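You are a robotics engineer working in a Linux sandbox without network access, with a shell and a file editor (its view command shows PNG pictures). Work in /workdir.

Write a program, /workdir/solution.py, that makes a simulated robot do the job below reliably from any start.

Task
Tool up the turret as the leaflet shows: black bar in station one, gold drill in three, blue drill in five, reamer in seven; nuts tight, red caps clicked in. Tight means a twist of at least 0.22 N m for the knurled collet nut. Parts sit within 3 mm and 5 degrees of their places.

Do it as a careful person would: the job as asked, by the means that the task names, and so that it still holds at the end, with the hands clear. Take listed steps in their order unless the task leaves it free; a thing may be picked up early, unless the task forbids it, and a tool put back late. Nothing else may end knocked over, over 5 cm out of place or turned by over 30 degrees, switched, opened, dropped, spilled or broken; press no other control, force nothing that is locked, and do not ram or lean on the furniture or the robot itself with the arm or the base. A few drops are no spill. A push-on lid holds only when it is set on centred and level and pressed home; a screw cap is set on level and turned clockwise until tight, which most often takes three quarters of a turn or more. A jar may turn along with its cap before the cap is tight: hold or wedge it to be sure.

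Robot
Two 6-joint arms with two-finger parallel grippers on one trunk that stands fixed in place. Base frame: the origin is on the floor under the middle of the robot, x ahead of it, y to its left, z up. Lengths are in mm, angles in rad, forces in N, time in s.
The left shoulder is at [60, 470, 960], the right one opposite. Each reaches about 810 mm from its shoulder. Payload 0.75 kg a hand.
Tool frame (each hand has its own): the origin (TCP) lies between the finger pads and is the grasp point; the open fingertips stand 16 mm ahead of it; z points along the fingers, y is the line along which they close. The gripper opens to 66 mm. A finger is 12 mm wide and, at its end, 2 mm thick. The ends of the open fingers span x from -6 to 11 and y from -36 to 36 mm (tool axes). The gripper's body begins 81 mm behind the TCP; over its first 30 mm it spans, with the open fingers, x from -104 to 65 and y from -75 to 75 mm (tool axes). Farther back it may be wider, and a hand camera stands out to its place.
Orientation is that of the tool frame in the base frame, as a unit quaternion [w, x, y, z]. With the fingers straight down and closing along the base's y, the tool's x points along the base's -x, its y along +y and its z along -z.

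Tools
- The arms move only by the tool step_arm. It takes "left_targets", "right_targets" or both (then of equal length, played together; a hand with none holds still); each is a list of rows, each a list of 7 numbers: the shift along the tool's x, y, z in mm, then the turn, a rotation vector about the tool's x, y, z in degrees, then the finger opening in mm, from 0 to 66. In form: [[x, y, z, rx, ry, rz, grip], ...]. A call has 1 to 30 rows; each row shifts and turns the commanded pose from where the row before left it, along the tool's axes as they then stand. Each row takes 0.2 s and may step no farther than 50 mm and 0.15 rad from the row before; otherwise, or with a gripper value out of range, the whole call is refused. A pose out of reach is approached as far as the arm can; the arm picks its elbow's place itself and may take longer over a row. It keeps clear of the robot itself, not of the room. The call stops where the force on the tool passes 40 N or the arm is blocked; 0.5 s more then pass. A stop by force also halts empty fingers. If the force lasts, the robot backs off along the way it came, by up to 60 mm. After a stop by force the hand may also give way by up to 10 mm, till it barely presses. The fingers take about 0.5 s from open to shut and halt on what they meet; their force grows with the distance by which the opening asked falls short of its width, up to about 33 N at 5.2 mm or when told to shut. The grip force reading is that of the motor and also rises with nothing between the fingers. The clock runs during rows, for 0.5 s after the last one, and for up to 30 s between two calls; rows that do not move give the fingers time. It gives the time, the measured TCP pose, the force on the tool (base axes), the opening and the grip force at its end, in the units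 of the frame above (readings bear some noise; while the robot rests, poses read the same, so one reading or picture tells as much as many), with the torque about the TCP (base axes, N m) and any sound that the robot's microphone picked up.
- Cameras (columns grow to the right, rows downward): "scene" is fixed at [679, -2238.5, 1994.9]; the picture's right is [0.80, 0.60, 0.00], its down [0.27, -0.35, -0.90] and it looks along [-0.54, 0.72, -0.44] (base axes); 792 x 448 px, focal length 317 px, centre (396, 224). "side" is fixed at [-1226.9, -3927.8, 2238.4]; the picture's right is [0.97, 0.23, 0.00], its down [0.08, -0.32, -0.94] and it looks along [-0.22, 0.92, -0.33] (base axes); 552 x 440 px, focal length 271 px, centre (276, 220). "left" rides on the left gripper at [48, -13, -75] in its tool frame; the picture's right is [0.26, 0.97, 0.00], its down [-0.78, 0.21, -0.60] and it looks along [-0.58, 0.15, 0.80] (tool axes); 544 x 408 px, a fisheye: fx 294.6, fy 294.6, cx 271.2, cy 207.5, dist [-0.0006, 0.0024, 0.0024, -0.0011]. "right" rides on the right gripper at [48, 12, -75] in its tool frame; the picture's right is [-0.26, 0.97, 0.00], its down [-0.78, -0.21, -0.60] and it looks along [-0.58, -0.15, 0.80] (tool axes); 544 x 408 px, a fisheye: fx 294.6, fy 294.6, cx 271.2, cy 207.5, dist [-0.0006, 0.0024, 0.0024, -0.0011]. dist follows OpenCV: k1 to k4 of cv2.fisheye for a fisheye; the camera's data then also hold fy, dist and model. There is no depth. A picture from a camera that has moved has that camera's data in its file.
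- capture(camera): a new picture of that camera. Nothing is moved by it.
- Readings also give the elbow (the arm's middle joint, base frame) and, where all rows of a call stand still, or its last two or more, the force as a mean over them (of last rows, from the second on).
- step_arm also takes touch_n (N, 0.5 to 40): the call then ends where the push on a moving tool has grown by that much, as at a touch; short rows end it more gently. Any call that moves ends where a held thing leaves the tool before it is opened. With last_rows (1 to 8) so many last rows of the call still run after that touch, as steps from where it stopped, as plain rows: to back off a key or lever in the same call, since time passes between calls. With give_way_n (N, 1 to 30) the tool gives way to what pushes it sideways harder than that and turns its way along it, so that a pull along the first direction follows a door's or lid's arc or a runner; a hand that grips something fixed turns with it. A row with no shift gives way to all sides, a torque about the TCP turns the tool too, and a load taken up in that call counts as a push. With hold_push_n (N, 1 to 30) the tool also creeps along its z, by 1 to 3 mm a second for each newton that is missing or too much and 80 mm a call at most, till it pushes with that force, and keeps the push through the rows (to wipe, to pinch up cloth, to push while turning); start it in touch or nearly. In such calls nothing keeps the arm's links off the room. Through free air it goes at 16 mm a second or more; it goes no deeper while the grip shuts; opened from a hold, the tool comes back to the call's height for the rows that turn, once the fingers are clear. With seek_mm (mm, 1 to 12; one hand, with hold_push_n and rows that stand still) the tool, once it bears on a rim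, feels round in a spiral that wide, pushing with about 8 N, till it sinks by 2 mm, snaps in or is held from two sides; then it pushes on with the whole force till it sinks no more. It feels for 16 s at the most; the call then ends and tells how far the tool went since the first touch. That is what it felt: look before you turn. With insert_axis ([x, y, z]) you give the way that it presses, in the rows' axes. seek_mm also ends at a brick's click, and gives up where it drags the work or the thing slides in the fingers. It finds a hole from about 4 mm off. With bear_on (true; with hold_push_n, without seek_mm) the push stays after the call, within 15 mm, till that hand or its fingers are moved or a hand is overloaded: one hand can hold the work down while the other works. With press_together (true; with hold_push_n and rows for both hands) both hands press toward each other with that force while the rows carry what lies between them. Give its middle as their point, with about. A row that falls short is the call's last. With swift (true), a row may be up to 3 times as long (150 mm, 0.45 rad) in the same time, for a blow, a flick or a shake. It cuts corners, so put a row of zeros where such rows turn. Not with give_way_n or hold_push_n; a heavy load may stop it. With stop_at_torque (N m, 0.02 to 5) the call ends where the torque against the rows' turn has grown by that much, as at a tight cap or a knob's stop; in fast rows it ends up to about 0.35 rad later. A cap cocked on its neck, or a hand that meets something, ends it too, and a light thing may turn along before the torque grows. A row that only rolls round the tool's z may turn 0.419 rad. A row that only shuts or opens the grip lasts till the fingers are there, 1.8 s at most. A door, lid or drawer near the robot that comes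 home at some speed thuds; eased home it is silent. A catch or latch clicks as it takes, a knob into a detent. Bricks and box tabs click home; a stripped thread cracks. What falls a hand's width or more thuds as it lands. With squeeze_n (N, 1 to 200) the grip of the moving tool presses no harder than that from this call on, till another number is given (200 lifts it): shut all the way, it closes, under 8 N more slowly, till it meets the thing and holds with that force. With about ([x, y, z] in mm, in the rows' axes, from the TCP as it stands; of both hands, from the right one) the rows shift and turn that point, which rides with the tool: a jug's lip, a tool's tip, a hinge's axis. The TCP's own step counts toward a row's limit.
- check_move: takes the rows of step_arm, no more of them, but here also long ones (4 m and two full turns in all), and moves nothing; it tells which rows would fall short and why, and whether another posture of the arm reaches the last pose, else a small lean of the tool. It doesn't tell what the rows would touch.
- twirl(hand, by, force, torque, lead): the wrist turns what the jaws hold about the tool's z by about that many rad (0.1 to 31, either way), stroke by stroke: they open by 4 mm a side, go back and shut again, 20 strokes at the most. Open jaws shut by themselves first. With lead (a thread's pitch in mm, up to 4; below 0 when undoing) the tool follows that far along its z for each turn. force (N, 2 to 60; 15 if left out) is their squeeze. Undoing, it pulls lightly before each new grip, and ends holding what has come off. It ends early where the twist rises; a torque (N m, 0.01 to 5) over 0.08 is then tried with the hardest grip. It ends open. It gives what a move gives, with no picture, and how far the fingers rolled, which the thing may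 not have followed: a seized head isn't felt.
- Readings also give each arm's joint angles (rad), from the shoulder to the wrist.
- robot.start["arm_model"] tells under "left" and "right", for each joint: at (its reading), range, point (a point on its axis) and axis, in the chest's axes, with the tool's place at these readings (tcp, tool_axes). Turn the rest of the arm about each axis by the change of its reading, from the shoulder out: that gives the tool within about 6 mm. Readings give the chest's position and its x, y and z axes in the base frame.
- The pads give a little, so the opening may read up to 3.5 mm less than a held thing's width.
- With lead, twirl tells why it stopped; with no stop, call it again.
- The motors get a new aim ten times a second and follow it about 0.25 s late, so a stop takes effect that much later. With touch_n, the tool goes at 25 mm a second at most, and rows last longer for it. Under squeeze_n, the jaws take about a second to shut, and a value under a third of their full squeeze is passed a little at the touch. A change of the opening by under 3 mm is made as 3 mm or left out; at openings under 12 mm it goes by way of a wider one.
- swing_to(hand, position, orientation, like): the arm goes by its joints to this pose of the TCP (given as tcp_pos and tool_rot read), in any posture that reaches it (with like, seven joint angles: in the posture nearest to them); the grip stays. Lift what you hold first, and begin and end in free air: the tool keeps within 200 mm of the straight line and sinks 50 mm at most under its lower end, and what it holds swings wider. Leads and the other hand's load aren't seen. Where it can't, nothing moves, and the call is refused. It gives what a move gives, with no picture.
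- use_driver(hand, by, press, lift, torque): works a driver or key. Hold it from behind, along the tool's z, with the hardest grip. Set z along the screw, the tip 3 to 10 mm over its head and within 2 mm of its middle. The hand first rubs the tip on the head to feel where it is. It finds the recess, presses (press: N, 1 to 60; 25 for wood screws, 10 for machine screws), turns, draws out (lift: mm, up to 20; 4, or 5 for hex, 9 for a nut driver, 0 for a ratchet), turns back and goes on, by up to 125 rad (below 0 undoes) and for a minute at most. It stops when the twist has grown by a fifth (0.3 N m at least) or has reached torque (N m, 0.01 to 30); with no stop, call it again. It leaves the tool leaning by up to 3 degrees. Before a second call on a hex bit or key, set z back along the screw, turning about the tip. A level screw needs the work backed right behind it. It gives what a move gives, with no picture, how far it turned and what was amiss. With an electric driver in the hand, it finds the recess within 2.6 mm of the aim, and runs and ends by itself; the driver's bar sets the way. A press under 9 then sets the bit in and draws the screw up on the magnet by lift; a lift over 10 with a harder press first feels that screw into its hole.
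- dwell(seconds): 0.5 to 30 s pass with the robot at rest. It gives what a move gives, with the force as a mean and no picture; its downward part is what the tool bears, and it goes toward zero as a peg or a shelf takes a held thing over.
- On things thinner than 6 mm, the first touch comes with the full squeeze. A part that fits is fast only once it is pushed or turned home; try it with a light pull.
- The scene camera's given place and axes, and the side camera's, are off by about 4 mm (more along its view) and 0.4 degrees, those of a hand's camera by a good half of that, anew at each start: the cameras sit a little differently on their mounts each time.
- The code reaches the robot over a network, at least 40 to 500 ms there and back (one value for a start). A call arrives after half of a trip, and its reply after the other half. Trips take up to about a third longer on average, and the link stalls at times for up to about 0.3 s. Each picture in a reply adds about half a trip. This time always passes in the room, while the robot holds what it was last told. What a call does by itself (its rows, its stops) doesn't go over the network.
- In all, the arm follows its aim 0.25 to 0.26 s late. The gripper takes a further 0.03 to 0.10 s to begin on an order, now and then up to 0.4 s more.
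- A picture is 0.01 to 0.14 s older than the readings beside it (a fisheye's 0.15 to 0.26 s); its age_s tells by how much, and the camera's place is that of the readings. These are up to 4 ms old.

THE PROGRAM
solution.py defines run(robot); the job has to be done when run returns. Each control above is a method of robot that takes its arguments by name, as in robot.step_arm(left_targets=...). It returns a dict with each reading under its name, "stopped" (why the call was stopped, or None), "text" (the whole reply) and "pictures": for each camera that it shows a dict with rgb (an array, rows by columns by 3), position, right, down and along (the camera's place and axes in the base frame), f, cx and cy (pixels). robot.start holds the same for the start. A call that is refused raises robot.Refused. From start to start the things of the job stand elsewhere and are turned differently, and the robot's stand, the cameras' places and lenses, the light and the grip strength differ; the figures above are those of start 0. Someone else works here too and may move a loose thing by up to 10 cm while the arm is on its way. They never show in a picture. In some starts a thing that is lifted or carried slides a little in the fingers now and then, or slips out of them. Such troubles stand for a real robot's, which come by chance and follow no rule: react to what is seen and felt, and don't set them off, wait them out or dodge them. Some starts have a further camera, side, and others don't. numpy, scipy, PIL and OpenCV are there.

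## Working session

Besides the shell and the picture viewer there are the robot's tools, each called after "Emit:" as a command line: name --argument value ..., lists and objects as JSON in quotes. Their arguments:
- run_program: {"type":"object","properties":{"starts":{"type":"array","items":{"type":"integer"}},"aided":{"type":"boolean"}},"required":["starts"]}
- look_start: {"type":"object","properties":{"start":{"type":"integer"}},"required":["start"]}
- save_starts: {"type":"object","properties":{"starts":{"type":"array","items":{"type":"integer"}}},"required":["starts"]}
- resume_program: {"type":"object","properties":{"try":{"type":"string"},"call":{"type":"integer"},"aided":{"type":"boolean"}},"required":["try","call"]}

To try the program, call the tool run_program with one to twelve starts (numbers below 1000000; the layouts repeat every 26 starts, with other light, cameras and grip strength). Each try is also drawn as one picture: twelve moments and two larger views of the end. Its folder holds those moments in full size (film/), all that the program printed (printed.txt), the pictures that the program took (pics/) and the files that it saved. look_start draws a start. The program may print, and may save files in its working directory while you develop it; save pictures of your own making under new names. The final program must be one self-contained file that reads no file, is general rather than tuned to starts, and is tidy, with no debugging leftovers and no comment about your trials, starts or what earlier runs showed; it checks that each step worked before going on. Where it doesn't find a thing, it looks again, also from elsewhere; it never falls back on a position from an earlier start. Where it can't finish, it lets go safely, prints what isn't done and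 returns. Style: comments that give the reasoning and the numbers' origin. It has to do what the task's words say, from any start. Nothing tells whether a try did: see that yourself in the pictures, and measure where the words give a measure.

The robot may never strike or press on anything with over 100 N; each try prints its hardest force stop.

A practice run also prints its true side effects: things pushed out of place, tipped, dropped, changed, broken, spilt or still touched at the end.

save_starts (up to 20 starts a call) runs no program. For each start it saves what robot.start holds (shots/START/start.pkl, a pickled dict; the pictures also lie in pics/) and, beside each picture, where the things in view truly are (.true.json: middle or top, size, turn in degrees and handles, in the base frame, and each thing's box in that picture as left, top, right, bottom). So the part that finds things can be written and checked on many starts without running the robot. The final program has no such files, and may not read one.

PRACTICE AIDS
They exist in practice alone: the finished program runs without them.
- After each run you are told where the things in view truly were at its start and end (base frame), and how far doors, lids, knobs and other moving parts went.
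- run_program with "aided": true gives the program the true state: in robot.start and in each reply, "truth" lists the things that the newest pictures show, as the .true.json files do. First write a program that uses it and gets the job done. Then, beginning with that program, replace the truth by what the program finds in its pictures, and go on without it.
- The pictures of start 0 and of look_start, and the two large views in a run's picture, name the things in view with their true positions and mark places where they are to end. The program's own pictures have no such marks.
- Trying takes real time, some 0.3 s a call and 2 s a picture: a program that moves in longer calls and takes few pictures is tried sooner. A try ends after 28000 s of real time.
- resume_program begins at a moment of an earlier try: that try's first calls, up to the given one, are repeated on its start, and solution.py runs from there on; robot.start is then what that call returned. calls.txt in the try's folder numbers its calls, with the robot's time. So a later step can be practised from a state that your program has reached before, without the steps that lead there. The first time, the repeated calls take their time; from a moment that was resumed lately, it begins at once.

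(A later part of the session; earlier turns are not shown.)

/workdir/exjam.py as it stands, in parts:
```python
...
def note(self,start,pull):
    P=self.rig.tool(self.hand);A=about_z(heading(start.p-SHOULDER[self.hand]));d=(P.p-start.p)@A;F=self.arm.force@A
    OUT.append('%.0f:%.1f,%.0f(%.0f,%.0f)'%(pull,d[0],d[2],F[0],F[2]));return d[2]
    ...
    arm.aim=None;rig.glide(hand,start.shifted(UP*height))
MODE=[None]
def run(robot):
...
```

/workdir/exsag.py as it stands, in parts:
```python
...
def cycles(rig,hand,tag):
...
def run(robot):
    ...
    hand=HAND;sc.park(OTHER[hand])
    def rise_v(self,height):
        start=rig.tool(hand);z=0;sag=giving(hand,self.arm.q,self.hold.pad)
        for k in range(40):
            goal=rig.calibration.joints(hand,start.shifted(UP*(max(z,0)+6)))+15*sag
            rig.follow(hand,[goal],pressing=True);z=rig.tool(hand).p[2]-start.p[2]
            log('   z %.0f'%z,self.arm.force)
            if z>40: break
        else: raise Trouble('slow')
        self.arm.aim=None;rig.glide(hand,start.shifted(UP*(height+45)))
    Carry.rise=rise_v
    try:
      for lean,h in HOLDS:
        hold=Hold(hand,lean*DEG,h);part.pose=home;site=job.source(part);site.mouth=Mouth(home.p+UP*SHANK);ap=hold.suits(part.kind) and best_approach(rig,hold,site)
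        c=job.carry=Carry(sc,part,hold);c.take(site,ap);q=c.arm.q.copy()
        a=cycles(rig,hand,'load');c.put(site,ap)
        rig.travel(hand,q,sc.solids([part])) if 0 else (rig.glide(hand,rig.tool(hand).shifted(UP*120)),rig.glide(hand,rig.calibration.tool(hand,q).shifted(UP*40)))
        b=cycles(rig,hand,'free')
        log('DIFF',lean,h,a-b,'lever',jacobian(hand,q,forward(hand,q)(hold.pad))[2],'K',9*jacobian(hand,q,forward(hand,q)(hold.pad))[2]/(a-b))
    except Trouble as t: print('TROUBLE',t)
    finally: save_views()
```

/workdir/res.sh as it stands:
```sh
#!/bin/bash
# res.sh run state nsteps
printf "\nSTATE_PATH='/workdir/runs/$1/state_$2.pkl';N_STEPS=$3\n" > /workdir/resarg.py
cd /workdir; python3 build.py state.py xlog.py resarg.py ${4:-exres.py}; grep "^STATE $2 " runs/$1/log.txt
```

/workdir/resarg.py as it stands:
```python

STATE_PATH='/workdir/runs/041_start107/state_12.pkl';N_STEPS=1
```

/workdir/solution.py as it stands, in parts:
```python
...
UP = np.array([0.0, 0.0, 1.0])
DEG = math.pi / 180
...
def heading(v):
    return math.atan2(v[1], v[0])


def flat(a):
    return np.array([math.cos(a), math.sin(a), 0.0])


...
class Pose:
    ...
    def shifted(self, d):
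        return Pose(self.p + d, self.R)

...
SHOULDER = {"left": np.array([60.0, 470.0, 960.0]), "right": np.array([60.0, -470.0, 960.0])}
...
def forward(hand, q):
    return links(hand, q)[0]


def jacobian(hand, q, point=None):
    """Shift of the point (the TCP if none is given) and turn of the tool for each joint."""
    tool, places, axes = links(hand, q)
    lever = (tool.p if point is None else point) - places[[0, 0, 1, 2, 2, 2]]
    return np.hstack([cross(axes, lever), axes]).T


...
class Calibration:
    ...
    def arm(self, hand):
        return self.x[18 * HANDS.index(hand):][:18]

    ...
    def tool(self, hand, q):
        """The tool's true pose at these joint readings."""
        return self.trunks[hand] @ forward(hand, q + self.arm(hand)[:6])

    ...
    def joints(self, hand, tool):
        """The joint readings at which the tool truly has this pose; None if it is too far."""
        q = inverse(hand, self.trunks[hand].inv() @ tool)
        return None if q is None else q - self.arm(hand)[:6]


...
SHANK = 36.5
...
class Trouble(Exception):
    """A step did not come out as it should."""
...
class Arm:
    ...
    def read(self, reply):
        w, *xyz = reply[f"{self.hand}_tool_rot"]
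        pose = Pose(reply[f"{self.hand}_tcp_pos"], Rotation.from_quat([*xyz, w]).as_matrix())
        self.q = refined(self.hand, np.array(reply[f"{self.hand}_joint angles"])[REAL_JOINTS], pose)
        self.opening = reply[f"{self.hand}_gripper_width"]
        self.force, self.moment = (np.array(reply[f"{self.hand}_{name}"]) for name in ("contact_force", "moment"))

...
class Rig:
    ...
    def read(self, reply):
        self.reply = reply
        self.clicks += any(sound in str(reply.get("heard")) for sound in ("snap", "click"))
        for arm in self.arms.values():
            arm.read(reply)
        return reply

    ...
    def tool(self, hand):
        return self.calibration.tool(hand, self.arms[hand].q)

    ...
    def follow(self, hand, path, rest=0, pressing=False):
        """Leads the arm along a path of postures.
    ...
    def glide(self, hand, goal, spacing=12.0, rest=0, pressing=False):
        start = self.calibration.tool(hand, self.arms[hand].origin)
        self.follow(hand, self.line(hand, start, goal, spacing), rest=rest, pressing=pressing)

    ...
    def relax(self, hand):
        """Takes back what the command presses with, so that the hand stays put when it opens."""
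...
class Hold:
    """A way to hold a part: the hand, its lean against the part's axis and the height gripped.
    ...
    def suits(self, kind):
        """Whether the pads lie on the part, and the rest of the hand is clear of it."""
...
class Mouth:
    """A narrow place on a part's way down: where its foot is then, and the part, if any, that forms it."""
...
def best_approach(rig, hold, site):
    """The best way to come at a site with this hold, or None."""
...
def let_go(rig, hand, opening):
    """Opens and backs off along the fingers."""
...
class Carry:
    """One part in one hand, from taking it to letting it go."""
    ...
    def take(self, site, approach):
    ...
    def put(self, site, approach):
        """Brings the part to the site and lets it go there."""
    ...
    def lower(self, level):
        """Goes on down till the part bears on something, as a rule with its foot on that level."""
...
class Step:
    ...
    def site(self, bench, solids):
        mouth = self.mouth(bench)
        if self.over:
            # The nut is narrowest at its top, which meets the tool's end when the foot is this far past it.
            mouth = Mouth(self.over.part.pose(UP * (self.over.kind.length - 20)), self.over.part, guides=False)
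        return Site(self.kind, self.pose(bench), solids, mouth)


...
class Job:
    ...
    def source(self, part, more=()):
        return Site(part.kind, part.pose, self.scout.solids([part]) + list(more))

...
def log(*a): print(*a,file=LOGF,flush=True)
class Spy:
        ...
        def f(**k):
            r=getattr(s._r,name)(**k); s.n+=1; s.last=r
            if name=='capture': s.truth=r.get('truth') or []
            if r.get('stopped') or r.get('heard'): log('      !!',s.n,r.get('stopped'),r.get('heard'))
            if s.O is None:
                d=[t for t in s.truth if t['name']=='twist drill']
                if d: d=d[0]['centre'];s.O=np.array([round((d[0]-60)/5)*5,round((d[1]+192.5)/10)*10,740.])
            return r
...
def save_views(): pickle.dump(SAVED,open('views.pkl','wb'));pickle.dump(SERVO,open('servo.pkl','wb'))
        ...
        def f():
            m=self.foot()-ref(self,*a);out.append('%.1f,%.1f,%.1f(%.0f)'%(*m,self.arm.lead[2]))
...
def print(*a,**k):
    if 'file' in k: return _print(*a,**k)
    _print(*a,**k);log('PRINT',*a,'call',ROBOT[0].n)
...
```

```bash
cd /workdir; grep -h "^JT\|^no \|TROUBLE" runs/049*/log.txt | cut -c1-420
```

```text
JT 50 48 spin 270 (6, 14, 0) slow 54 14:-0.6,0(3,-16) 17:-0.3,2(4,-15) 17:-0.4,3(4,-15) 20:0.1,5(3,-16) 20:0.3,7(-1,-16) 23:0.3,7(16,-18) W 23:0.2,8(13,-18) W 23:0.2,8(8,-17) 26:0.2,8(2,-18) W 26:0.2,9(2,-19) W 26:0.6,9(2,-19) W 26:0.6,10(8,-20) W 26:0.4,10(2,-20) W 26:0.5,11(3,-19) W 26:0.4,11(5,-20) W 26:0.6,12(5,-19) W 26:0.7,12(4,-20) W 26:0.4,12(10,-20) W 26:0.4,13(16,-20) W 26:0.4,13(11,-21) W 26:0.6,13(5,-18) 
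JT 50 48 spin 270 (6, 14, 0.8) the left arm was stopped in ro 8 14:-0.1,0(9,-15) 17:-0.3,1(13,-16) 20:-0.1,3(7,-16) 23:-0.1,4(19,-19) W 23:-0.2,6(2,-11) 23:-0.4,7(21,-22) W
JT 50 48 spin 270 (10, 10, 0) ok 14 10:-1.0,-0(7,-11) 13:-0.8,3(11,-17) 13:-0.9,5(7,-16) 13:-0.7,8(10,-16) 13:-0.8,10(9,-16) 16:-0.8,12(3,-16) 16:-0.5,17(3,-16) 16:-0.1,21(5,-17) 16:-0.7,23(2,-16) 16:-0.3,25(1,-16) 16:-0.3,29(3,-16) 16:-0.1,32(4,-16) 16:-0.5,36(3,-16) 16:0.6,40(6,-14)
JT 50 48 spin 270 (10, 10, 0.8) ok 16 10:-0.2,0(12,-16) 13:0.1,2(12,-17) 16:0.1,5(13,-16) 16:0.1,5(16,-18) W 16:-0.2,7(-5,-8) 19:0.1,11(12,-15) 19:0.1,11(9,-19) W 19:-0.1,14(23,-16) 19:-0.2,13(28,-18) W 19:-0.4,15(-5,-11) 22:0.2,25(2,-15) 22:0.5,36(5,-14) 22:-0.7,46(2,-15)
JT 30 80 spin 320 (6, 14, 0) slow 49 14:-0.2,1(18,-13) 17:-0.6,1(7,-15) 20:-0.5,3(5,-14) 23:-0.0,6(10,-14) 23:-0.0,8(1,-16) 26:0.1,12(-0,-15) 26:0.6,15(11,-14) 26:1.2,15(14,-17) 29:1.2,15(20,-19) W 29:1.4,16(9,-19) W 29:1.3,16(10,-18) W 29:1.2,17(10,-18) W 29:1.2,17(8,-18) W 29:1.5,18(6,-19) W 29:1.5,18(11,-17) 32:1.7,20(11,-18) 32:2.8,21(25,-17) 35:2.7,21(18,-21) W 35:2.7,22(11,-21) W 35:2.9,23(12,-21) W 35:2.8,24(1
JT 30 80 spin 320 (6, 14, 0.8) ok 15 14:-0.4,0(9,-12) 17:-1.0,1(11,-11) 20:-0.8,3(7,-16) 20:-0.8,5(10,-14) 23:-1.1,9(1,-16) 23:-1.4,14(4,-16) 23:-0.9,17(2,-15) 23:-1.1,19(3,-16) 23:-1.2,22(5,-15) 23:-1.5,25(1,-16) 23:-1.3,28(1,-16) 23:-1.5,32(2,-16) 23:-1.1,35(1,-15) 23:-1.5,38(2,-15) 23:-1.8,40(2,-16)
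JT 30 80 spin 320 (10, 10, 0) slow 54 10:-1.8,1(5,-16) 13:-2.0,1(16,-15) 16:-1.9,2(-0,-16) 19:-1.7,4(3,-16) 22:-1.6,4(6,-18) W 22:-1.6,5(11,-17) 25:-1.5,5(15,-18) W 25:-1.3,6(12,-17) 28:-1.1,6(11,-20) W 28:-0.8,6(11,-19) W 28:-0.7,7(9,-20) W 28:-0.4,8(7,-19) W 28:-0.4,8(6,-20) W 28:-0.5,9(6,-20) W 28:-0.4,9(6,-19) W 28:-0.3,10(4,-20) W 28:-0.3,10(4,-19) W 28:0.0,11(6,-19) W 28:0.2,11(5,-20) W 28:0.3,12(11,-19) W 28:0
JT 30 80 spin 320 (10, 10, 0.8) ok 15 10:-0.5,0(14,-12) 13:-0.8,0(10,-14) 16:-0.4,2(12,-14) 16:-0.4,4(12,-14) 16:-0.3,6(7,-16) 19:-0.9,8(2,-16) 19:-0.8,10(2,-16) 19:-0.7,16(6,-15) 19:-1.1,18(2,-16) 19:-1.3,22(2,-15) 19:-1.4,26(3,-16) 19:-1.6,30(2,-16) 19:-1.6,34(0,-15) 19:-2.0,37(1,-16) 19:-1.1,43(8,-15)
JT 60 48 spin 270 (6, 14, 0) ok 33 14:-0.8,3(18,-16) 14:-0.7,5(25,-19) 14:-0.9,8(23,-20) 14:-0.8,10(22,-18) 14:-0.9,11(22,-19) W 14:-0.9,12(21,-19) W 14:-0.9,12(22,-19) W 14:-0.9,12(21,-19) W 14:-1.0,13(15,-18) W 14:-1.0,13(20,-19) W 14:-1.0,13(16,-18) W 14:-0.9,13(15,-18) W 14:-0.8,13(15,-18) W 14:-0.8,14(19,-19) W 14:-0.7,14(14,-17) 17:-0.8,16(13,-17) 17:-0.9,19(11,-17) 17:-0.9,22(15,-17) 17:-1.0,25(14,-17) 17:-1.2
JT 60 48 spin 270 (6, 14, 0.8) ok 15 14:-0.4,0(5,-15) 17:0.1,2(11,-16) 20:-0.0,5(4,-16) 20:0.1,9(14,-18) 20:0.4,12(6,-17) 20:0.4,15(11,-18) 20:0.5,18(10,-18) 20:0.5,22(8,-17) 20:0.5,25(18,-19) 20:0.5,25(19,-21) W 20:-0.3,28(-2,-10) 20:-0.0,33(-0,-14) 20:0.6,38(3,-17) 20:1.1,45(7,-16)
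JT 60 48 spin 270 (10, 10, 0) ok 11 10:-0.7,0(7,-17) 13:-0.5,2(6,-16) 16:-0.6,6(5,-16) 16:0.1,10(17,-17) 16:0.1,15(19,-18) 16:0.4,19(16,-17) 16:-0.1,24(18,-16) 16:-0.1,29(13,-17) 16:-0.2,32(12,-16) 16:-0.3,37(11,-16) 16:-0.4,40(10,-17)
JT 60 48 spin 270 (10, 10, 0.8) the left arm was stopped in ro 18 10:-0.2,3(20,-17) 10:-0.4,5(25,-20) W 10:-0.6,6(2,-11) 13:-0.5,6(16,-21) W 13:-0.5,6(33,-23) W 13:-0.5,7(14,-16) 16:-0.5,7(26,-27) W 16:-0.7,7(21,-18) W 16:-0.7,7(26,-26) W 16:-0.8,7(7,-17) 19:-0.8,8(16,-25) W
JT 20 80 spin 310 (6, 14, 0) the left arm was stopped in ro 23 14:-0.8,1(-1,-14) 17:-0.4,3(18,-12) 20:-0.4,6(-1,-14) 20:-0.4,9(1,-14) 20:-0.8,13(1,-16) 20:-0.3,17(3,-15) 20:-0.5,21(1,-14) 20:-0.1,23(2,-15) 23:0.1,24(4,-15) 26:0.4,25(21,-16) 29:0.4,26(10,-18) W 29:0.4,27(11,-18) W 29:0.8,29(11,-18) W 29:1.2,31(11,-18) W 29:1.6,33(11,-17) 29:1.4,34(23,-17) 32:2.5,32(16,-20) W 32:3.3,32(26,-9)
JT 20 80 spin 310 (6, 14, 0.8) the left arm was stopped in ro 10 14:-0.6,2(10,-13) 17:-0.6,2(6,-14) 20:-0.4,4(1,-15) 23:0.3,5(7,-16) 26:1.0,7(1,-17) 26:1.3,9(2,-17) 29:1.4,10(23,-17) 32:1.6,10(18,-18) W 32:1.8,11(12,-13)
JT 20 80 spin 310 (10, 10, 0) the left arm was stopped in ro 42 10:-1.4,1(-1,-8) 13:-0.9,3(3,-14) 13:-0.8,5(-2,-13) 16:-0.6,7(2,-15) 19:-0.7,8(7,-18) W 19:-0.6,8(7,-17) 22:0.4,9(24,-16) 25:0.3,10(10,-18) W 25:0.5,10(16,-17) 28:2.0,14(21,-17) 28:2.1,15(18,-20) W 28:2.1,15(26,-19) W 28:2.1,15(27,-18) W 28:1.9,16(27,-18) W 28:1.9,16(26,-18) W 28:2.0,17(24,-18) W 28:2.0,17(21,-19) W 28:1.8,17(23,-20) W 28:1.8,18(22,-19) 
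JT 20 80 spin 310 (10, 10, 0.8) the left arm was stopped in ro 16 10:-2.5,1(0,-16) 13:-1.5,2(23,-13) 16:-1.9,4(3,-14) 16:-1.9,5(2,-16) 19:-1.2,8(10,-15) 19:-1.1,9(2,-17) 22:-0.9,10(10,-16) 25:-0.4,11(25,-16) 28:0.5,14(10,-18) 28:0.6,16(22,-17) 31:1.1,18(27,-17) 31:1.4,18(33,-18) W 31:1.2,19(8,-14) 34:1.5,21(15,-20) W
```

```bash
cd /workdir; python3 - <<'EOF'
s=open('exsag.py').read()
a=s.index('    def rise_v');
s=s[:a]+'''    def rise_v(self,height):
        start=rig.tool(hand);z=0;pull=10
        lever=jacobian(hand,self.arm.q,forward(hand,self.arm.q)(self.hold.pad))[2];way=lever*[1,1,.65,1.4,1.4,1.4];lift=way/(way@lever);out=[]
        for k in range(26):
            z0=z
            rig.follow(hand,[rig.calibration.joints(hand,start.shifted(UP*(max(z,0)+7)))+pull*lift],pressing=True);z=rig.tool(hand).p[2]-start.p[2]
            out.append('%.0f:%.1f,%.0f(%.0f)'%(pull,(rig.tool(hand).p-start.p)@flat(heading(start.p-SHOULDER[hand])),z,self.arm.force[2]))
            if z>40: break
            if z-z0<2 and self.arm.force[2]>-19: pull+=3
        log('JT',*out)
        if z<=40: raise Trouble('slow')
        self.arm.aim=None;rig.glide(hand,start.shifted(UP*(height+45)))
    Carry.rise=rise_v
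    try:
      for lean,h in HOLDS:
        hold=Hold(hand,lean*DEG,h);part.pose=home;site=job.source(part);site.mouth=Mouth(home.p+UP*SHANK);ap=hold.suits(part.kind) and best_approach(rig,hold,site)
        c=job.carry=Carry(sc,part,hold)
        try: c.take(site,ap)
        except Trouble as t:
            log('JT',t);rig.relax(hand);c.lower(home.p[2]);let_go(rig,hand,ap.opening);continue
        q=c.arm.q.copy()
        a=cycles(rig,hand,'load');c.put(site,ap)
        rig.glide(hand,rig.tool(hand).shifted(UP*120));rig.glide(hand,rig.calibration.tool(hand,q).shifted(UP*40))
        b=cycles(rig,hand,'free')
        log('DIFF',lean,h,a-b,'lever',jacobian(hand,q,forward(hand,q)(hold.pad))[2],'K',9*jacobian(hand,q,forward(hand,q)(hold.pad))[2]/(a-b))
    except Trouble as t: print('TROUBLE',t)
    finally: save_views()
'''
open('exsag.py','w').write(s)
EOF
./res.sh 041_start107 12 1 exsag.py; cat >> solution.py <<'EOF'
HAND='left'
HOLDS=[(30,80),(60,48),(20,80),(50,48),(40,80)]
EOF
```

```text
STATE 12 call 598 t 902.3
```

Emit:
resume_program --try "041_start107" --call 598 --aided true

```text
start 107: the program ran to its end; ended at 1240 s after 254 calls; force stops 1, the hardest at 40 N; side effects: collet nut is still touched; picture: runs/050_start107/film.png
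truly, at the start (base frame, mm): boring holder middle [440.0, 299.0, 775.0], turned 180.0 degrees; boring holder middle [378.0, 109.0, 775.0], turned 173.0 degrees; reducing sleeve middle [482.0, -414.0, 759.0], turned -146.0 degrees; collet holder middle [363.0, 344.0, 778.0], turned -130.0 degrees; collet holder middle [660.0, 129.0, 778.0], turned -146.0 degrees; spring collet middle [628.0, -424.0, 759.0], turned -170.0 degrees; short spot drill middle [605.0, -338.0, 785.0], turned -90.0 degrees; knurled collet nut middle [564.0, 439.0, 753.0], turned 29.0 degrees; knurled collet nut middle [453.0, 175.0, 753.0], turned 19.0 degrees; blanking cap middle [392.0, -34.0, 754.0], turned -164.0 degrees; blanking cap middle [383.0, -262.0, 754.0], turned -64.0 degrees; blanking cap middle [387.0, -170.0, 754.0], turned -80.0 degrees; blanking cap middle [418.0, -95.0, 754.0], turned 11.0 degrees
truly, at the end (base frame, mm): reducing sleeve middle [735.0, -190.0, 759.0], turned -180.0 degrees; boring holder middle [378.0, 109.0, 775.0], turned 173.0 degrees; collet holder middle [545.0, 103.0, 818.0], turned -132.0 degrees; spring collet middle [545.0, -63.0, 835.0], turned 115.0 degrees; collet holder middle [545.0, -63.0, 804.0], turned -138.0 degrees; spring collet middle [545.0, 103.0, 849.0], turned 48.0 degrees; twist drill middle [545.0, -62.0, 872.0], turned -77.0 degrees; reamer middle [545.0, 102.0, 881.0], turned -145.0 degrees; knurled collet nut middle [545.0, 103.0, 859.0], turned -5.0 degrees; blanking cap middle [604.0, 79.0, 802.0], turned -179.0 degrees; blanking cap middle [604.0, -39.0, 802.0], turned 155.0 degrees; blanking cap middle [486.0, -39.0, 802.0], turned 115.0 degrees; blanking cap middle [486.0, 79.0, 802.0], turned 115.0 degrees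; leaflet middle [839.0, 100.0, 873.0], turned -80.0 degrees
TROUBLE the left arm was stopped in row 3 (left hand): the force on the tool passed its limit at 40 N (the readings are from after the stop); the commanded pose is now the measured one
```

```bash
cd /workdir; grep -h "^SAG\|^DIFF\|TROUBLE\|^JT" runs/050*/log.txt | cut -c1-330
```

```text
JT 10:-1.2,0(-14) 13:-1.2,0(-14) 16:-0.2,2(-13) 19:-0.5,3(-14) 22:-0.4,7(-15) 22:-0.9,9(-16) 25:-0.7,14(-15) 25:-1.3,20(-14) 25:-1.6,25(-16) 25:-1.5,30(-16) 25:-1.5,36(-15) 25:-2.0,41(-16)
SAG load mean [  0.  -10.7 -32.5   2.5  -9.   -0.8] band [ 1.  25.2 19.6  2.4  4.6  3.2] q [ 0.7  0.5  1.1 -0.1  0.9 -0.1] F [ 1.7 -2.1 -3.7] M [0.2 0.1 0.1]
SAG free mean [ -0.9  19.2 -17.7  -1.6  -1.3  -5. ] band [ 2.3 13.3 10.8  1.8  2.9  8.8] q [ 0.7  0.6  1.  -0.1  1.  -0. ] F [ 0.1 -1.5  0.7] M [-0.1  0.   0.1]
DIFF 30 80 [  1.  -29.9 -14.8   4.1  -7.6   4.2] lever [   0.  -609.9 -397.6   -8.3 -100.7   -0.3] K [  0.  183.4 241.9 -18.1 118.5  -0.6]
JT 10:-0.6,0(-10) 13:-0.6,1(-12) 16:-0.1,4(-18) 16:-0.1,7(-17) 16:-0.2,12(-16) 16:-0.8,15(-17) 16:-0.8,18(-16) 16:-0.8,20(-17) 16:-0.6,24(-16) 16:-0.8,27(-18) 16:-0.7,30(-16) 16:-0.7,31(-18) 19:-1.1,35(-16) 19:-0.7,40(-15) 19:-1.1,45(-15)
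SAG load mean [  2.6 -13.4 -14.4   5.3  -0.1   1.8] band [ 0.  22.8 14.2  5.9  1.2  3.4] q [ 0.4  0.7  1.2  1.1  1.1 -1.8] F [ 3.8 -2.5 -6.2] M [ 0.3 -0.1  0.1]
SAG free mean [  1.6   8.4  -6.8 -11.3  -0.9   1. ] band [ 3.4 13.6  3.5  2.3  0.6  4.8] q [ 0.4  0.7  1.2  1.   1.1 -1.6] F [-3.3  1.7  0.5] M [0.  0.1 0.1]
DIFF 60 48 [  1.1 -21.8  -7.5  16.6   0.8   0.8] lever [   0.  -577.8 -333.8  147.6   29.7   -0.1] K [  0.  238.6 398.   79.8 355.8  -0.8]
JT 10:-2.0,1(-10) 13:-2.1,2(-12) 16:-2.1,2(-12) 19:-2.1,2(-13) 22:-2.5,3(-20) 22:-2.5,3(-20) 22:-2.4,3(-20) 22:-2.2,4(-18) 25:-1.8,6(-15) 25:-1.7,7(-16) 28:-1.3,8(-16) 31:-1.1,10(-19) 31:-1.2,10(-18) 34:-0.5,11(-18) 37:-0.2,13(-20) 37:-0.3,13(-21) 37:-0.3,13(-21) 37:-0.4,14(-22) 37:-0.1,16(-21) 37:-0.2,16(-21) 37:-0.2,17(-22) 37
JT slow
PRINT TROUBLE the left arm was stopped in row 3 (left hand): the force on the tool passed its limit at 40 N (the readings are from after the stop); the commanded pose is now the measured one call 254
```

```bash
cd /workdir; python3 - <<'EOF'
s=open('exjam.py').read()
a=s.index('def rise_v');b=s.index('MODE=[None]')
s=s[:a]+'''def rise_v(self,height):
    rig,hand,arm=self.rig,self.hand,self.arm;start=rig.tool(hand);kind,pull,pace=MODE[0]
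    lever=jacobian(hand,arm.q,forward(hand,arm.q)(self.hold.pad))[2];way=lever*[1,1,.85,2,1.5,1.5];lift=way/(way@lever)
    at=lambda up:rig.calibration.joints(hand,start.shifted(UP*up))
    z=note(self,start,0)
    if kind=='feel':
        for k in range(8):
            rig.follow(hand,[at(4)+pull*lift],pressing=True);z=note(self,start,pull)
            if z>2.5: break
            pull+=3
        path=[]
    else: path=[at(0)+pull*lift*f for f in (.5,1)]
    rig.follow(hand,path+[at(up)+pull*lift for up in np.arange(4+pace,52+pace,pace)],pressing=True);z=note(self,start,pull)
    if z<37: raise Trouble('slow')
    arm.aim=None;rig.glide(hand,start.shifted(UP*height))
'''+s[b:]
s=s.replace("rig.relax(hand)\n","log('   after',rig.tool(hand).p[2]-hold.tool(home,0).p[2],c.arm.force);rig.relax(hand)\n")
open('exjam.py','w').write(s)
EOF
./res.sh 041_start107 12 1 exjam.py; cat >> solution.py <<'EOF'
HAND='left'
HOLDS=[(l,h,m) for l,h in ((30,80),(50,48),(20,80),(60,48)) for m in (('go',16,5),('go',22,5),('go',16,14),('go',22,14),('feel',14,5),('feel',14,14))]
EOF
```

```text
STATE 12 call 598 t 902.3
```

Emit:
resume_program --try "041_start107" --call 598 --aided true

```text
start 107: the program ran to its end; ended at 1176 s after 232 calls; force stops 4, the hardest at 45 N; side effects: collet holder is still touched; picture: runs/051_start107/film.png
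truly, at the start (base frame, mm): boring holder middle [440.0, 299.0, 775.0], turned 180.0 degrees; boring holder middle [378.0, 109.0, 775.0], turned 173.0 degrees; reducing sleeve middle [482.0, -414.0, 759.0], turned -146.0 degrees; collet holder middle [363.0, 344.0, 778.0], turned -130.0 degrees; collet holder middle [660.0, 129.0, 778.0], turned -146.0 degrees; spring collet middle [628.0, -424.0, 759.0], turned -170.0 degrees; short spot drill middle [605.0, -338.0, 785.0], turned -90.0 degrees; knurled collet nut middle [564.0, 439.0, 753.0], turned 29.0 degrees; knurled collet nut middle [453.0, 175.0, 753.0], turned 19.0 degrees; blanking cap middle [392.0, -34.0, 754.0], turned -164.0 degrees; blanking cap middle [383.0, -262.0, 754.0], turned -64.0 degrees; blanking cap middle [387.0, -170.0, 754.0], turned -80.0 degrees; blanking cap middle [418.0, -95.0, 754.0], turned 11.0 degrees
truly, at the end (base frame, mm): boring holder middle [378.0, 109.0, 775.0], turned 173.0 degrees; reducing sleeve middle [482.0, -414.0, 759.0], turned -146.0 degrees; collet holder middle [545.0, 104.0, 838.0], turned -123.0 degrees; spring collet middle [545.0, -63.0, 835.0], turned 115.0 degrees; collet holder middle [545.0, -63.0, 804.0], turned -138.0 degrees; twist drill middle [545.0, -62.0, 872.0], turned -77.0 degrees; reamer middle [545.0, 103.0, 901.0], turned -134.0 degrees; knurled collet nut middle [546.0, 103.0, 879.0], turned 6.0 degrees; blanking cap middle [604.0, 79.0, 802.0], turned -179.0 degrees; blanking cap middle [604.0, -39.0, 802.0], turned 155.0 degrees; blanking cap middle [486.0, -39.0, 802.0], turned 115.0 degrees; blanking cap middle [486.0, 79.0, 802.0], turned 115.0 degrees; leaflet middle [839.0, 100.0, 873.0], turned -80.0 degrees
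TROUBLE the left arm was stopped in row 3 (left hand): the force on the tool passed its limit at 40 N (the readings are from after the stop); the commanded pose is now the measured one
```

```bash
cd /workdir; grep -h "^JT\|^no \|TROUBLE\|after " runs/051*/log.txt | grep -v '!!' | cut -c1-220
```

```text
JT 30 80 spin 320 ('go', 16, 5) the left arm was stopped in ro 1 0:0.0,0(11,0)
   after 13.824869054062674 [ 3.5 -2.2 -0.5]
JT 30 80 spin 320 ('go', 22, 5) ok 2 0:0.0,0(-17,2) 22:0.4,51(2,-15)
JT 30 80 spin 320 ('go', 16, 14) ok 2 0:0.0,0(-10,2) 16:-2.4,51(1,-16)
JT 30 80 spin 320 ('go', 22, 14) ok 2 0:0.0,0(-14,0) 22:-2.2,57(2,-16)
JT 30 80 spin 320 ('feel', 14, 5) ok 7 0:0.0,0(-10,1) 14:-0.5,0(-1,-13) 17:-0.6,1(-3,-14) 20:0.0,2(8,-14) 23:0.1,2(12,-14) 26:-0.0,3(2,-16) 26:1.6,54(2,-16)
JT 30 80 spin 320 ('feel', 14, 14) the left arm was stopped in ro 6 0:0.0,0(-13,0) 14:-0.5,0(-0,-13) 17:-0.6,1(-0,-15) 20:-0.2,1(-1,-14) 23:-0.2,2(11,-13) 26:-0.1,3(-1,-17)
   after 18.01616383793248 [ 3.3 -2.7 -2.3]
JT 50 48 spin 270 ('go', 16, 5) the left arm was stopped in ro 1 0:0.0,0(-17,4)
   after 3.351160000492655 [ 2.6 -2.6 -2.8]
JT 50 48 spin 270 ('go', 22, 5) slow 2 0:0.0,0(-6,4) 22:-0.5,34(20,-25)
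   after 34.58233623040883 [ 17.6  -9.1 -24.8]
PRINT TROUBLE the left arm was stopped in row 3 (left hand): the force on the tool passed its limit at 40 N (the readings are from after the stop); the commanded pose is now the measured one call 232
```

```bash
cd /workdir; grep -n "^STATE\|^DO\|^SPANNER" runs/041_start105/log.txt | sed -n 20,40p; grep -A14 "^DO the chuck with the reamer" runs/041_start105/log.txt | cut -c1-150 | head -40
```

```text
105:DO the gold drill of station 3 3 f 0
118:STATE 10 call 472 t 687.6
119:DO the collet nut of station 7 7 f 0
132:SPANNER left collet nut lean 0 spin 410 call 515
142:STATE 11 call 576 t 916.4
143:DO the chuck with the reamer for station 7 7 f 0
144:SPANNER left collet holder lean 60 spin 240 call 576
146:SPANNER right collet nut lean 40 spin 70 call 584
177:STATE 12 call 635 t 1000.1
178:DO the chuck with the reamer for station 7 7 f 0
179:STATE 13 call 635 t 1000.1
180:DO the collet nut of station 3 3 f 0
193:SPANNER right collet nut lean 30 spin 120 call 681
209:STATE 14 call 757 t 1303.4
210:DO the chuck with the gold drill for station 3 3 f 0
211:SPANNER right collet holder lean 70 spin 100 call 757
213:SPANNER left collet nut lean 30 spin 320 call 764
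238:STATE 15 call 810 t 1382.2
239:DO the chuck with the gold drill for station 3 3 f 0
240:STATE 16 call 810 t 1382.2
241:DO the boring holder of station 5 5 f 0
DO the chuck with the reamer for station 7 7 f 0
SPANNER left collet holder lean 60 spin 240 call 576
    T[-0.3  0.2  0.8] t0/0 y19 w 45.4
SPANNER right collet nut lean 40 spin 70 call 584
    T[-0.6  0.6  0.2] t0/0 y-69 w 40.6
   swing 70>67 got 0.2 [0.8 0.3 0.2] F [12.4 12.9 -1. ] tw 0.28 other -0.13 [3.2 0.4 4.5]
   swing 67>64 got 0.2 [0.9 0.3 0.2] F [11.7 13.9 -2.4] tw 0.30 other -0.17 [2.8 0.4 4.1]
   swing 64>61 got 0.2 [1.  0.2 0.1] F [ 8.9 10.3 -2.7] tw 0.31 other -0.26 [3.3 0.4 3. ]
   swing 61>58 got 0.2 [ 0.7  0.3 -0.1] F [11.4 13.7 -1.9] tw 0.33 other -0.21 [2.4 0.4 3.5]
   swing 58>55 got 0.3 [ 0.7  0.4 -0. ] F [ 6.9  7.5 -3.9] tw 0.38 other -0.35 [1.7 0.4 4. ]
   swing 55>52 got 0.3 [0.8 0.5 0.1] F [ -9.1 -16.9   2.1] tw 0.63 other -0.49 [3.1 0.6 4.2]
   swing 52>49 got 0.6 [0.9 1.  0.1] F [ -9.1 -18.4   1.9] tw 0.58 other -0.46 [2.9 0.9 3.9]
   swing 49>46 got 0.9 [1.  1.  0.1] F [ -7.7 -16.3   2.4] tw 0.67 other -0.54 [2.5 1.8 3.4]
   swing 46>43 got 0.8 [1.2 1.2 0.1] F [ -7.4 -17.9   2.5] tw 0.80 other -0.63 [2.  0.3 3.1]
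   swing 70>67 got 0.5 [ 0.7  0.5 -0.2] F [13.8 16.8 -4.4] tw 0.67 other -0.47 [ 2.  -0.4  2.9]
--
DO the chuck with the reamer for station 7 7 f 0
STATE 13 call 635 t 1000.1
DO the collet nut of station 3 3 f 0
TAKE collet nut left lean 40 h15 spin 240 open 58 cost 0.4 [-148.9  276.6   -0.2] lift 22.0 call 635 t 1000.1
  confirm v [88, 89] [1, 0] a0.75 c1.00 d [ 0.1  0.1 -0. ] T[-0.1  0.3  0.3] t0/0 y178
  look v90(free) a0.73 n107 dfoot [0.1 1.1 0.6] dax 0.5 corr [ 0. -0.  0.] T[-0.8 -0.3  0.1] t0/0 y179
 PUT [  0.4 -83.4  98.4] spin 330 cost 0.4 lift 112.0 w 40.3 call 650
  look v91 a0.77 n107 dfoot [-0.  -0.1 -0.1] dax 0.1 corr [ 0.1 -0.  -0.1] T[-1.3  0.3 -0.3] t0/0 y73
  mouth [ 0.5 -0.7  0. ] a0.38 T[-0.6  0.2 -0.9] t0/0 y-15
   feel_down True -0.1,0.7,20.5(0) 0.6,-0.1,16.1(-1) 0.8,-0.4,11.7(-1) 0.4,0.7,7.6(0) 0.5,0.4,4.7(0) 0.8,0.1,1.6(1) 1.2,-0.3,0.1(-1) 1.0,0.3,-2.6(0) 1
  look v92 a0.73 n93 dfoot [ 0.1  0.  -0. ] dax 0.1 corr [ 0.2  0.1 -0.2] T[-0.8  0.6 -0.4] t0/0 y73
  mouth [ 0.2 -0.2 -0.4] a0.48 T[-0.3 -0.3 -0.5] t0/0 y-15
   feel_down True 0.2,-0.0,20.4(0) 0.3,-1.2,16.5(-1) -0.3,-0.6,11.8(-0) -1.0,-0.3,5.8(2) -0.7,-0.5,3.9(-1) -0.4,-0.3,1.6(-0) 0.2,-0.3,0.4(-1) F [0.2 0
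   lower None 0.4,-0.5,0.1(-1) 0.6,-0.6,0.0(-4) 0.9,-0.9,-0.1(-7) F [-2.9  4.2  9.5] lead [-0.8  0.4 -7.1] call 675
 AT the collet nut of station 3 v [93] a0.70 c1.00 n136 [ 1.  -0.7 97.6] home True T[-1.1  0.8  0.5] t0/0 y73 t 1069.8
```

```bash
cd /workdir; ls; ls src; wc -l src/*; cat res.sh; cat build.py
```

```text
ba.pkl
ba.py
bak
base.py
build.py
cal0.pkl
cam.py
dev.py
dry.py
e1.py
ed.py
ex1.py
ex10.py
ex11.py
ex12.py
ex13.py
ex14.py
ex15.py
ex16.py
ex17.py
ex18.py
ex19.py
ex2.py
ex20.py
ex21.py
ex3.py
ex4.py
ex5.py
ex6.py
ex7.py
ex8.py
ex9.py
exhead.py
exjam.py
exnut.py
exres.py
exsag.py
fing.pkl
fing.py
fing2.py
fit0.py
log.txt
mont.py
mos.py
nom.pkl
off.py
pics
plot.py
pnp0.pkl
pnp0.py
res.sh
resarg.py
runs
shots
solution.py
src
start0
state.py
t1.py
t10.py
t11.py
t12.py
t13.py
t14.py
t15.py
t16.py
t17.py
t18.py
t19.py
t2.py
t20.py
t21.py
t22.py
t23.py
t24.py
t25.py
t26.py
t27.py
t28.py
t29.py
t3.py
t30.py
t31.py
t32.py
t33.py
t35.py
t4.py
t40.py
t41.py
t42.py
t43.py
t44.py
t45.py
t46.py
t47.py
t48.py
t49.py
t5.py
t50.py
t51.py
t52.py
t53.py
t54.py
t55.py
t6.py
t7.py
t8.py
t9.py
tab.py
v
why.py
xlog.py
a_geom.py
b_vision.py
c_bench.py
d_parts.py
e_room.py
f_rig.py
g_find.py
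h_eyes.py
i_plan.py
j_hands.py
k_job.py
   264 src/a_geom.py
   242 src/b_vision.py
   219 src/c_bench.py
   131 src/d_parts.py
   113 src/e_room.py
   264 src/f_rig.py
   271 src/g_find.py
   219 src/h_eyes.py
   287 src/i_plan.py
   450 src/j_hands.py
   385 src/k_job.py
  2845 total
#!/bin/bash
# res.sh run state nsteps
printf "\nSTATE_PATH='/workdir/runs/$1/state_$2.pkl';N_STEPS=$3\n" > /workdir/resarg.py
cd /workdir; python3 build.py state.py xlog.py resarg.py ${4:-exres.py}; grep "^STATE $2 " runs/$1/log.txt
import glob,sys
def source(extra=()):
    return ''.join(open(f).read() for f in sorted(glob.glob('/workdir/src/*.py'))+list(extra))
if __name__=='__main__':
    open('/workdir/solution.py','w').write(source(sys.argv[1:]))
```

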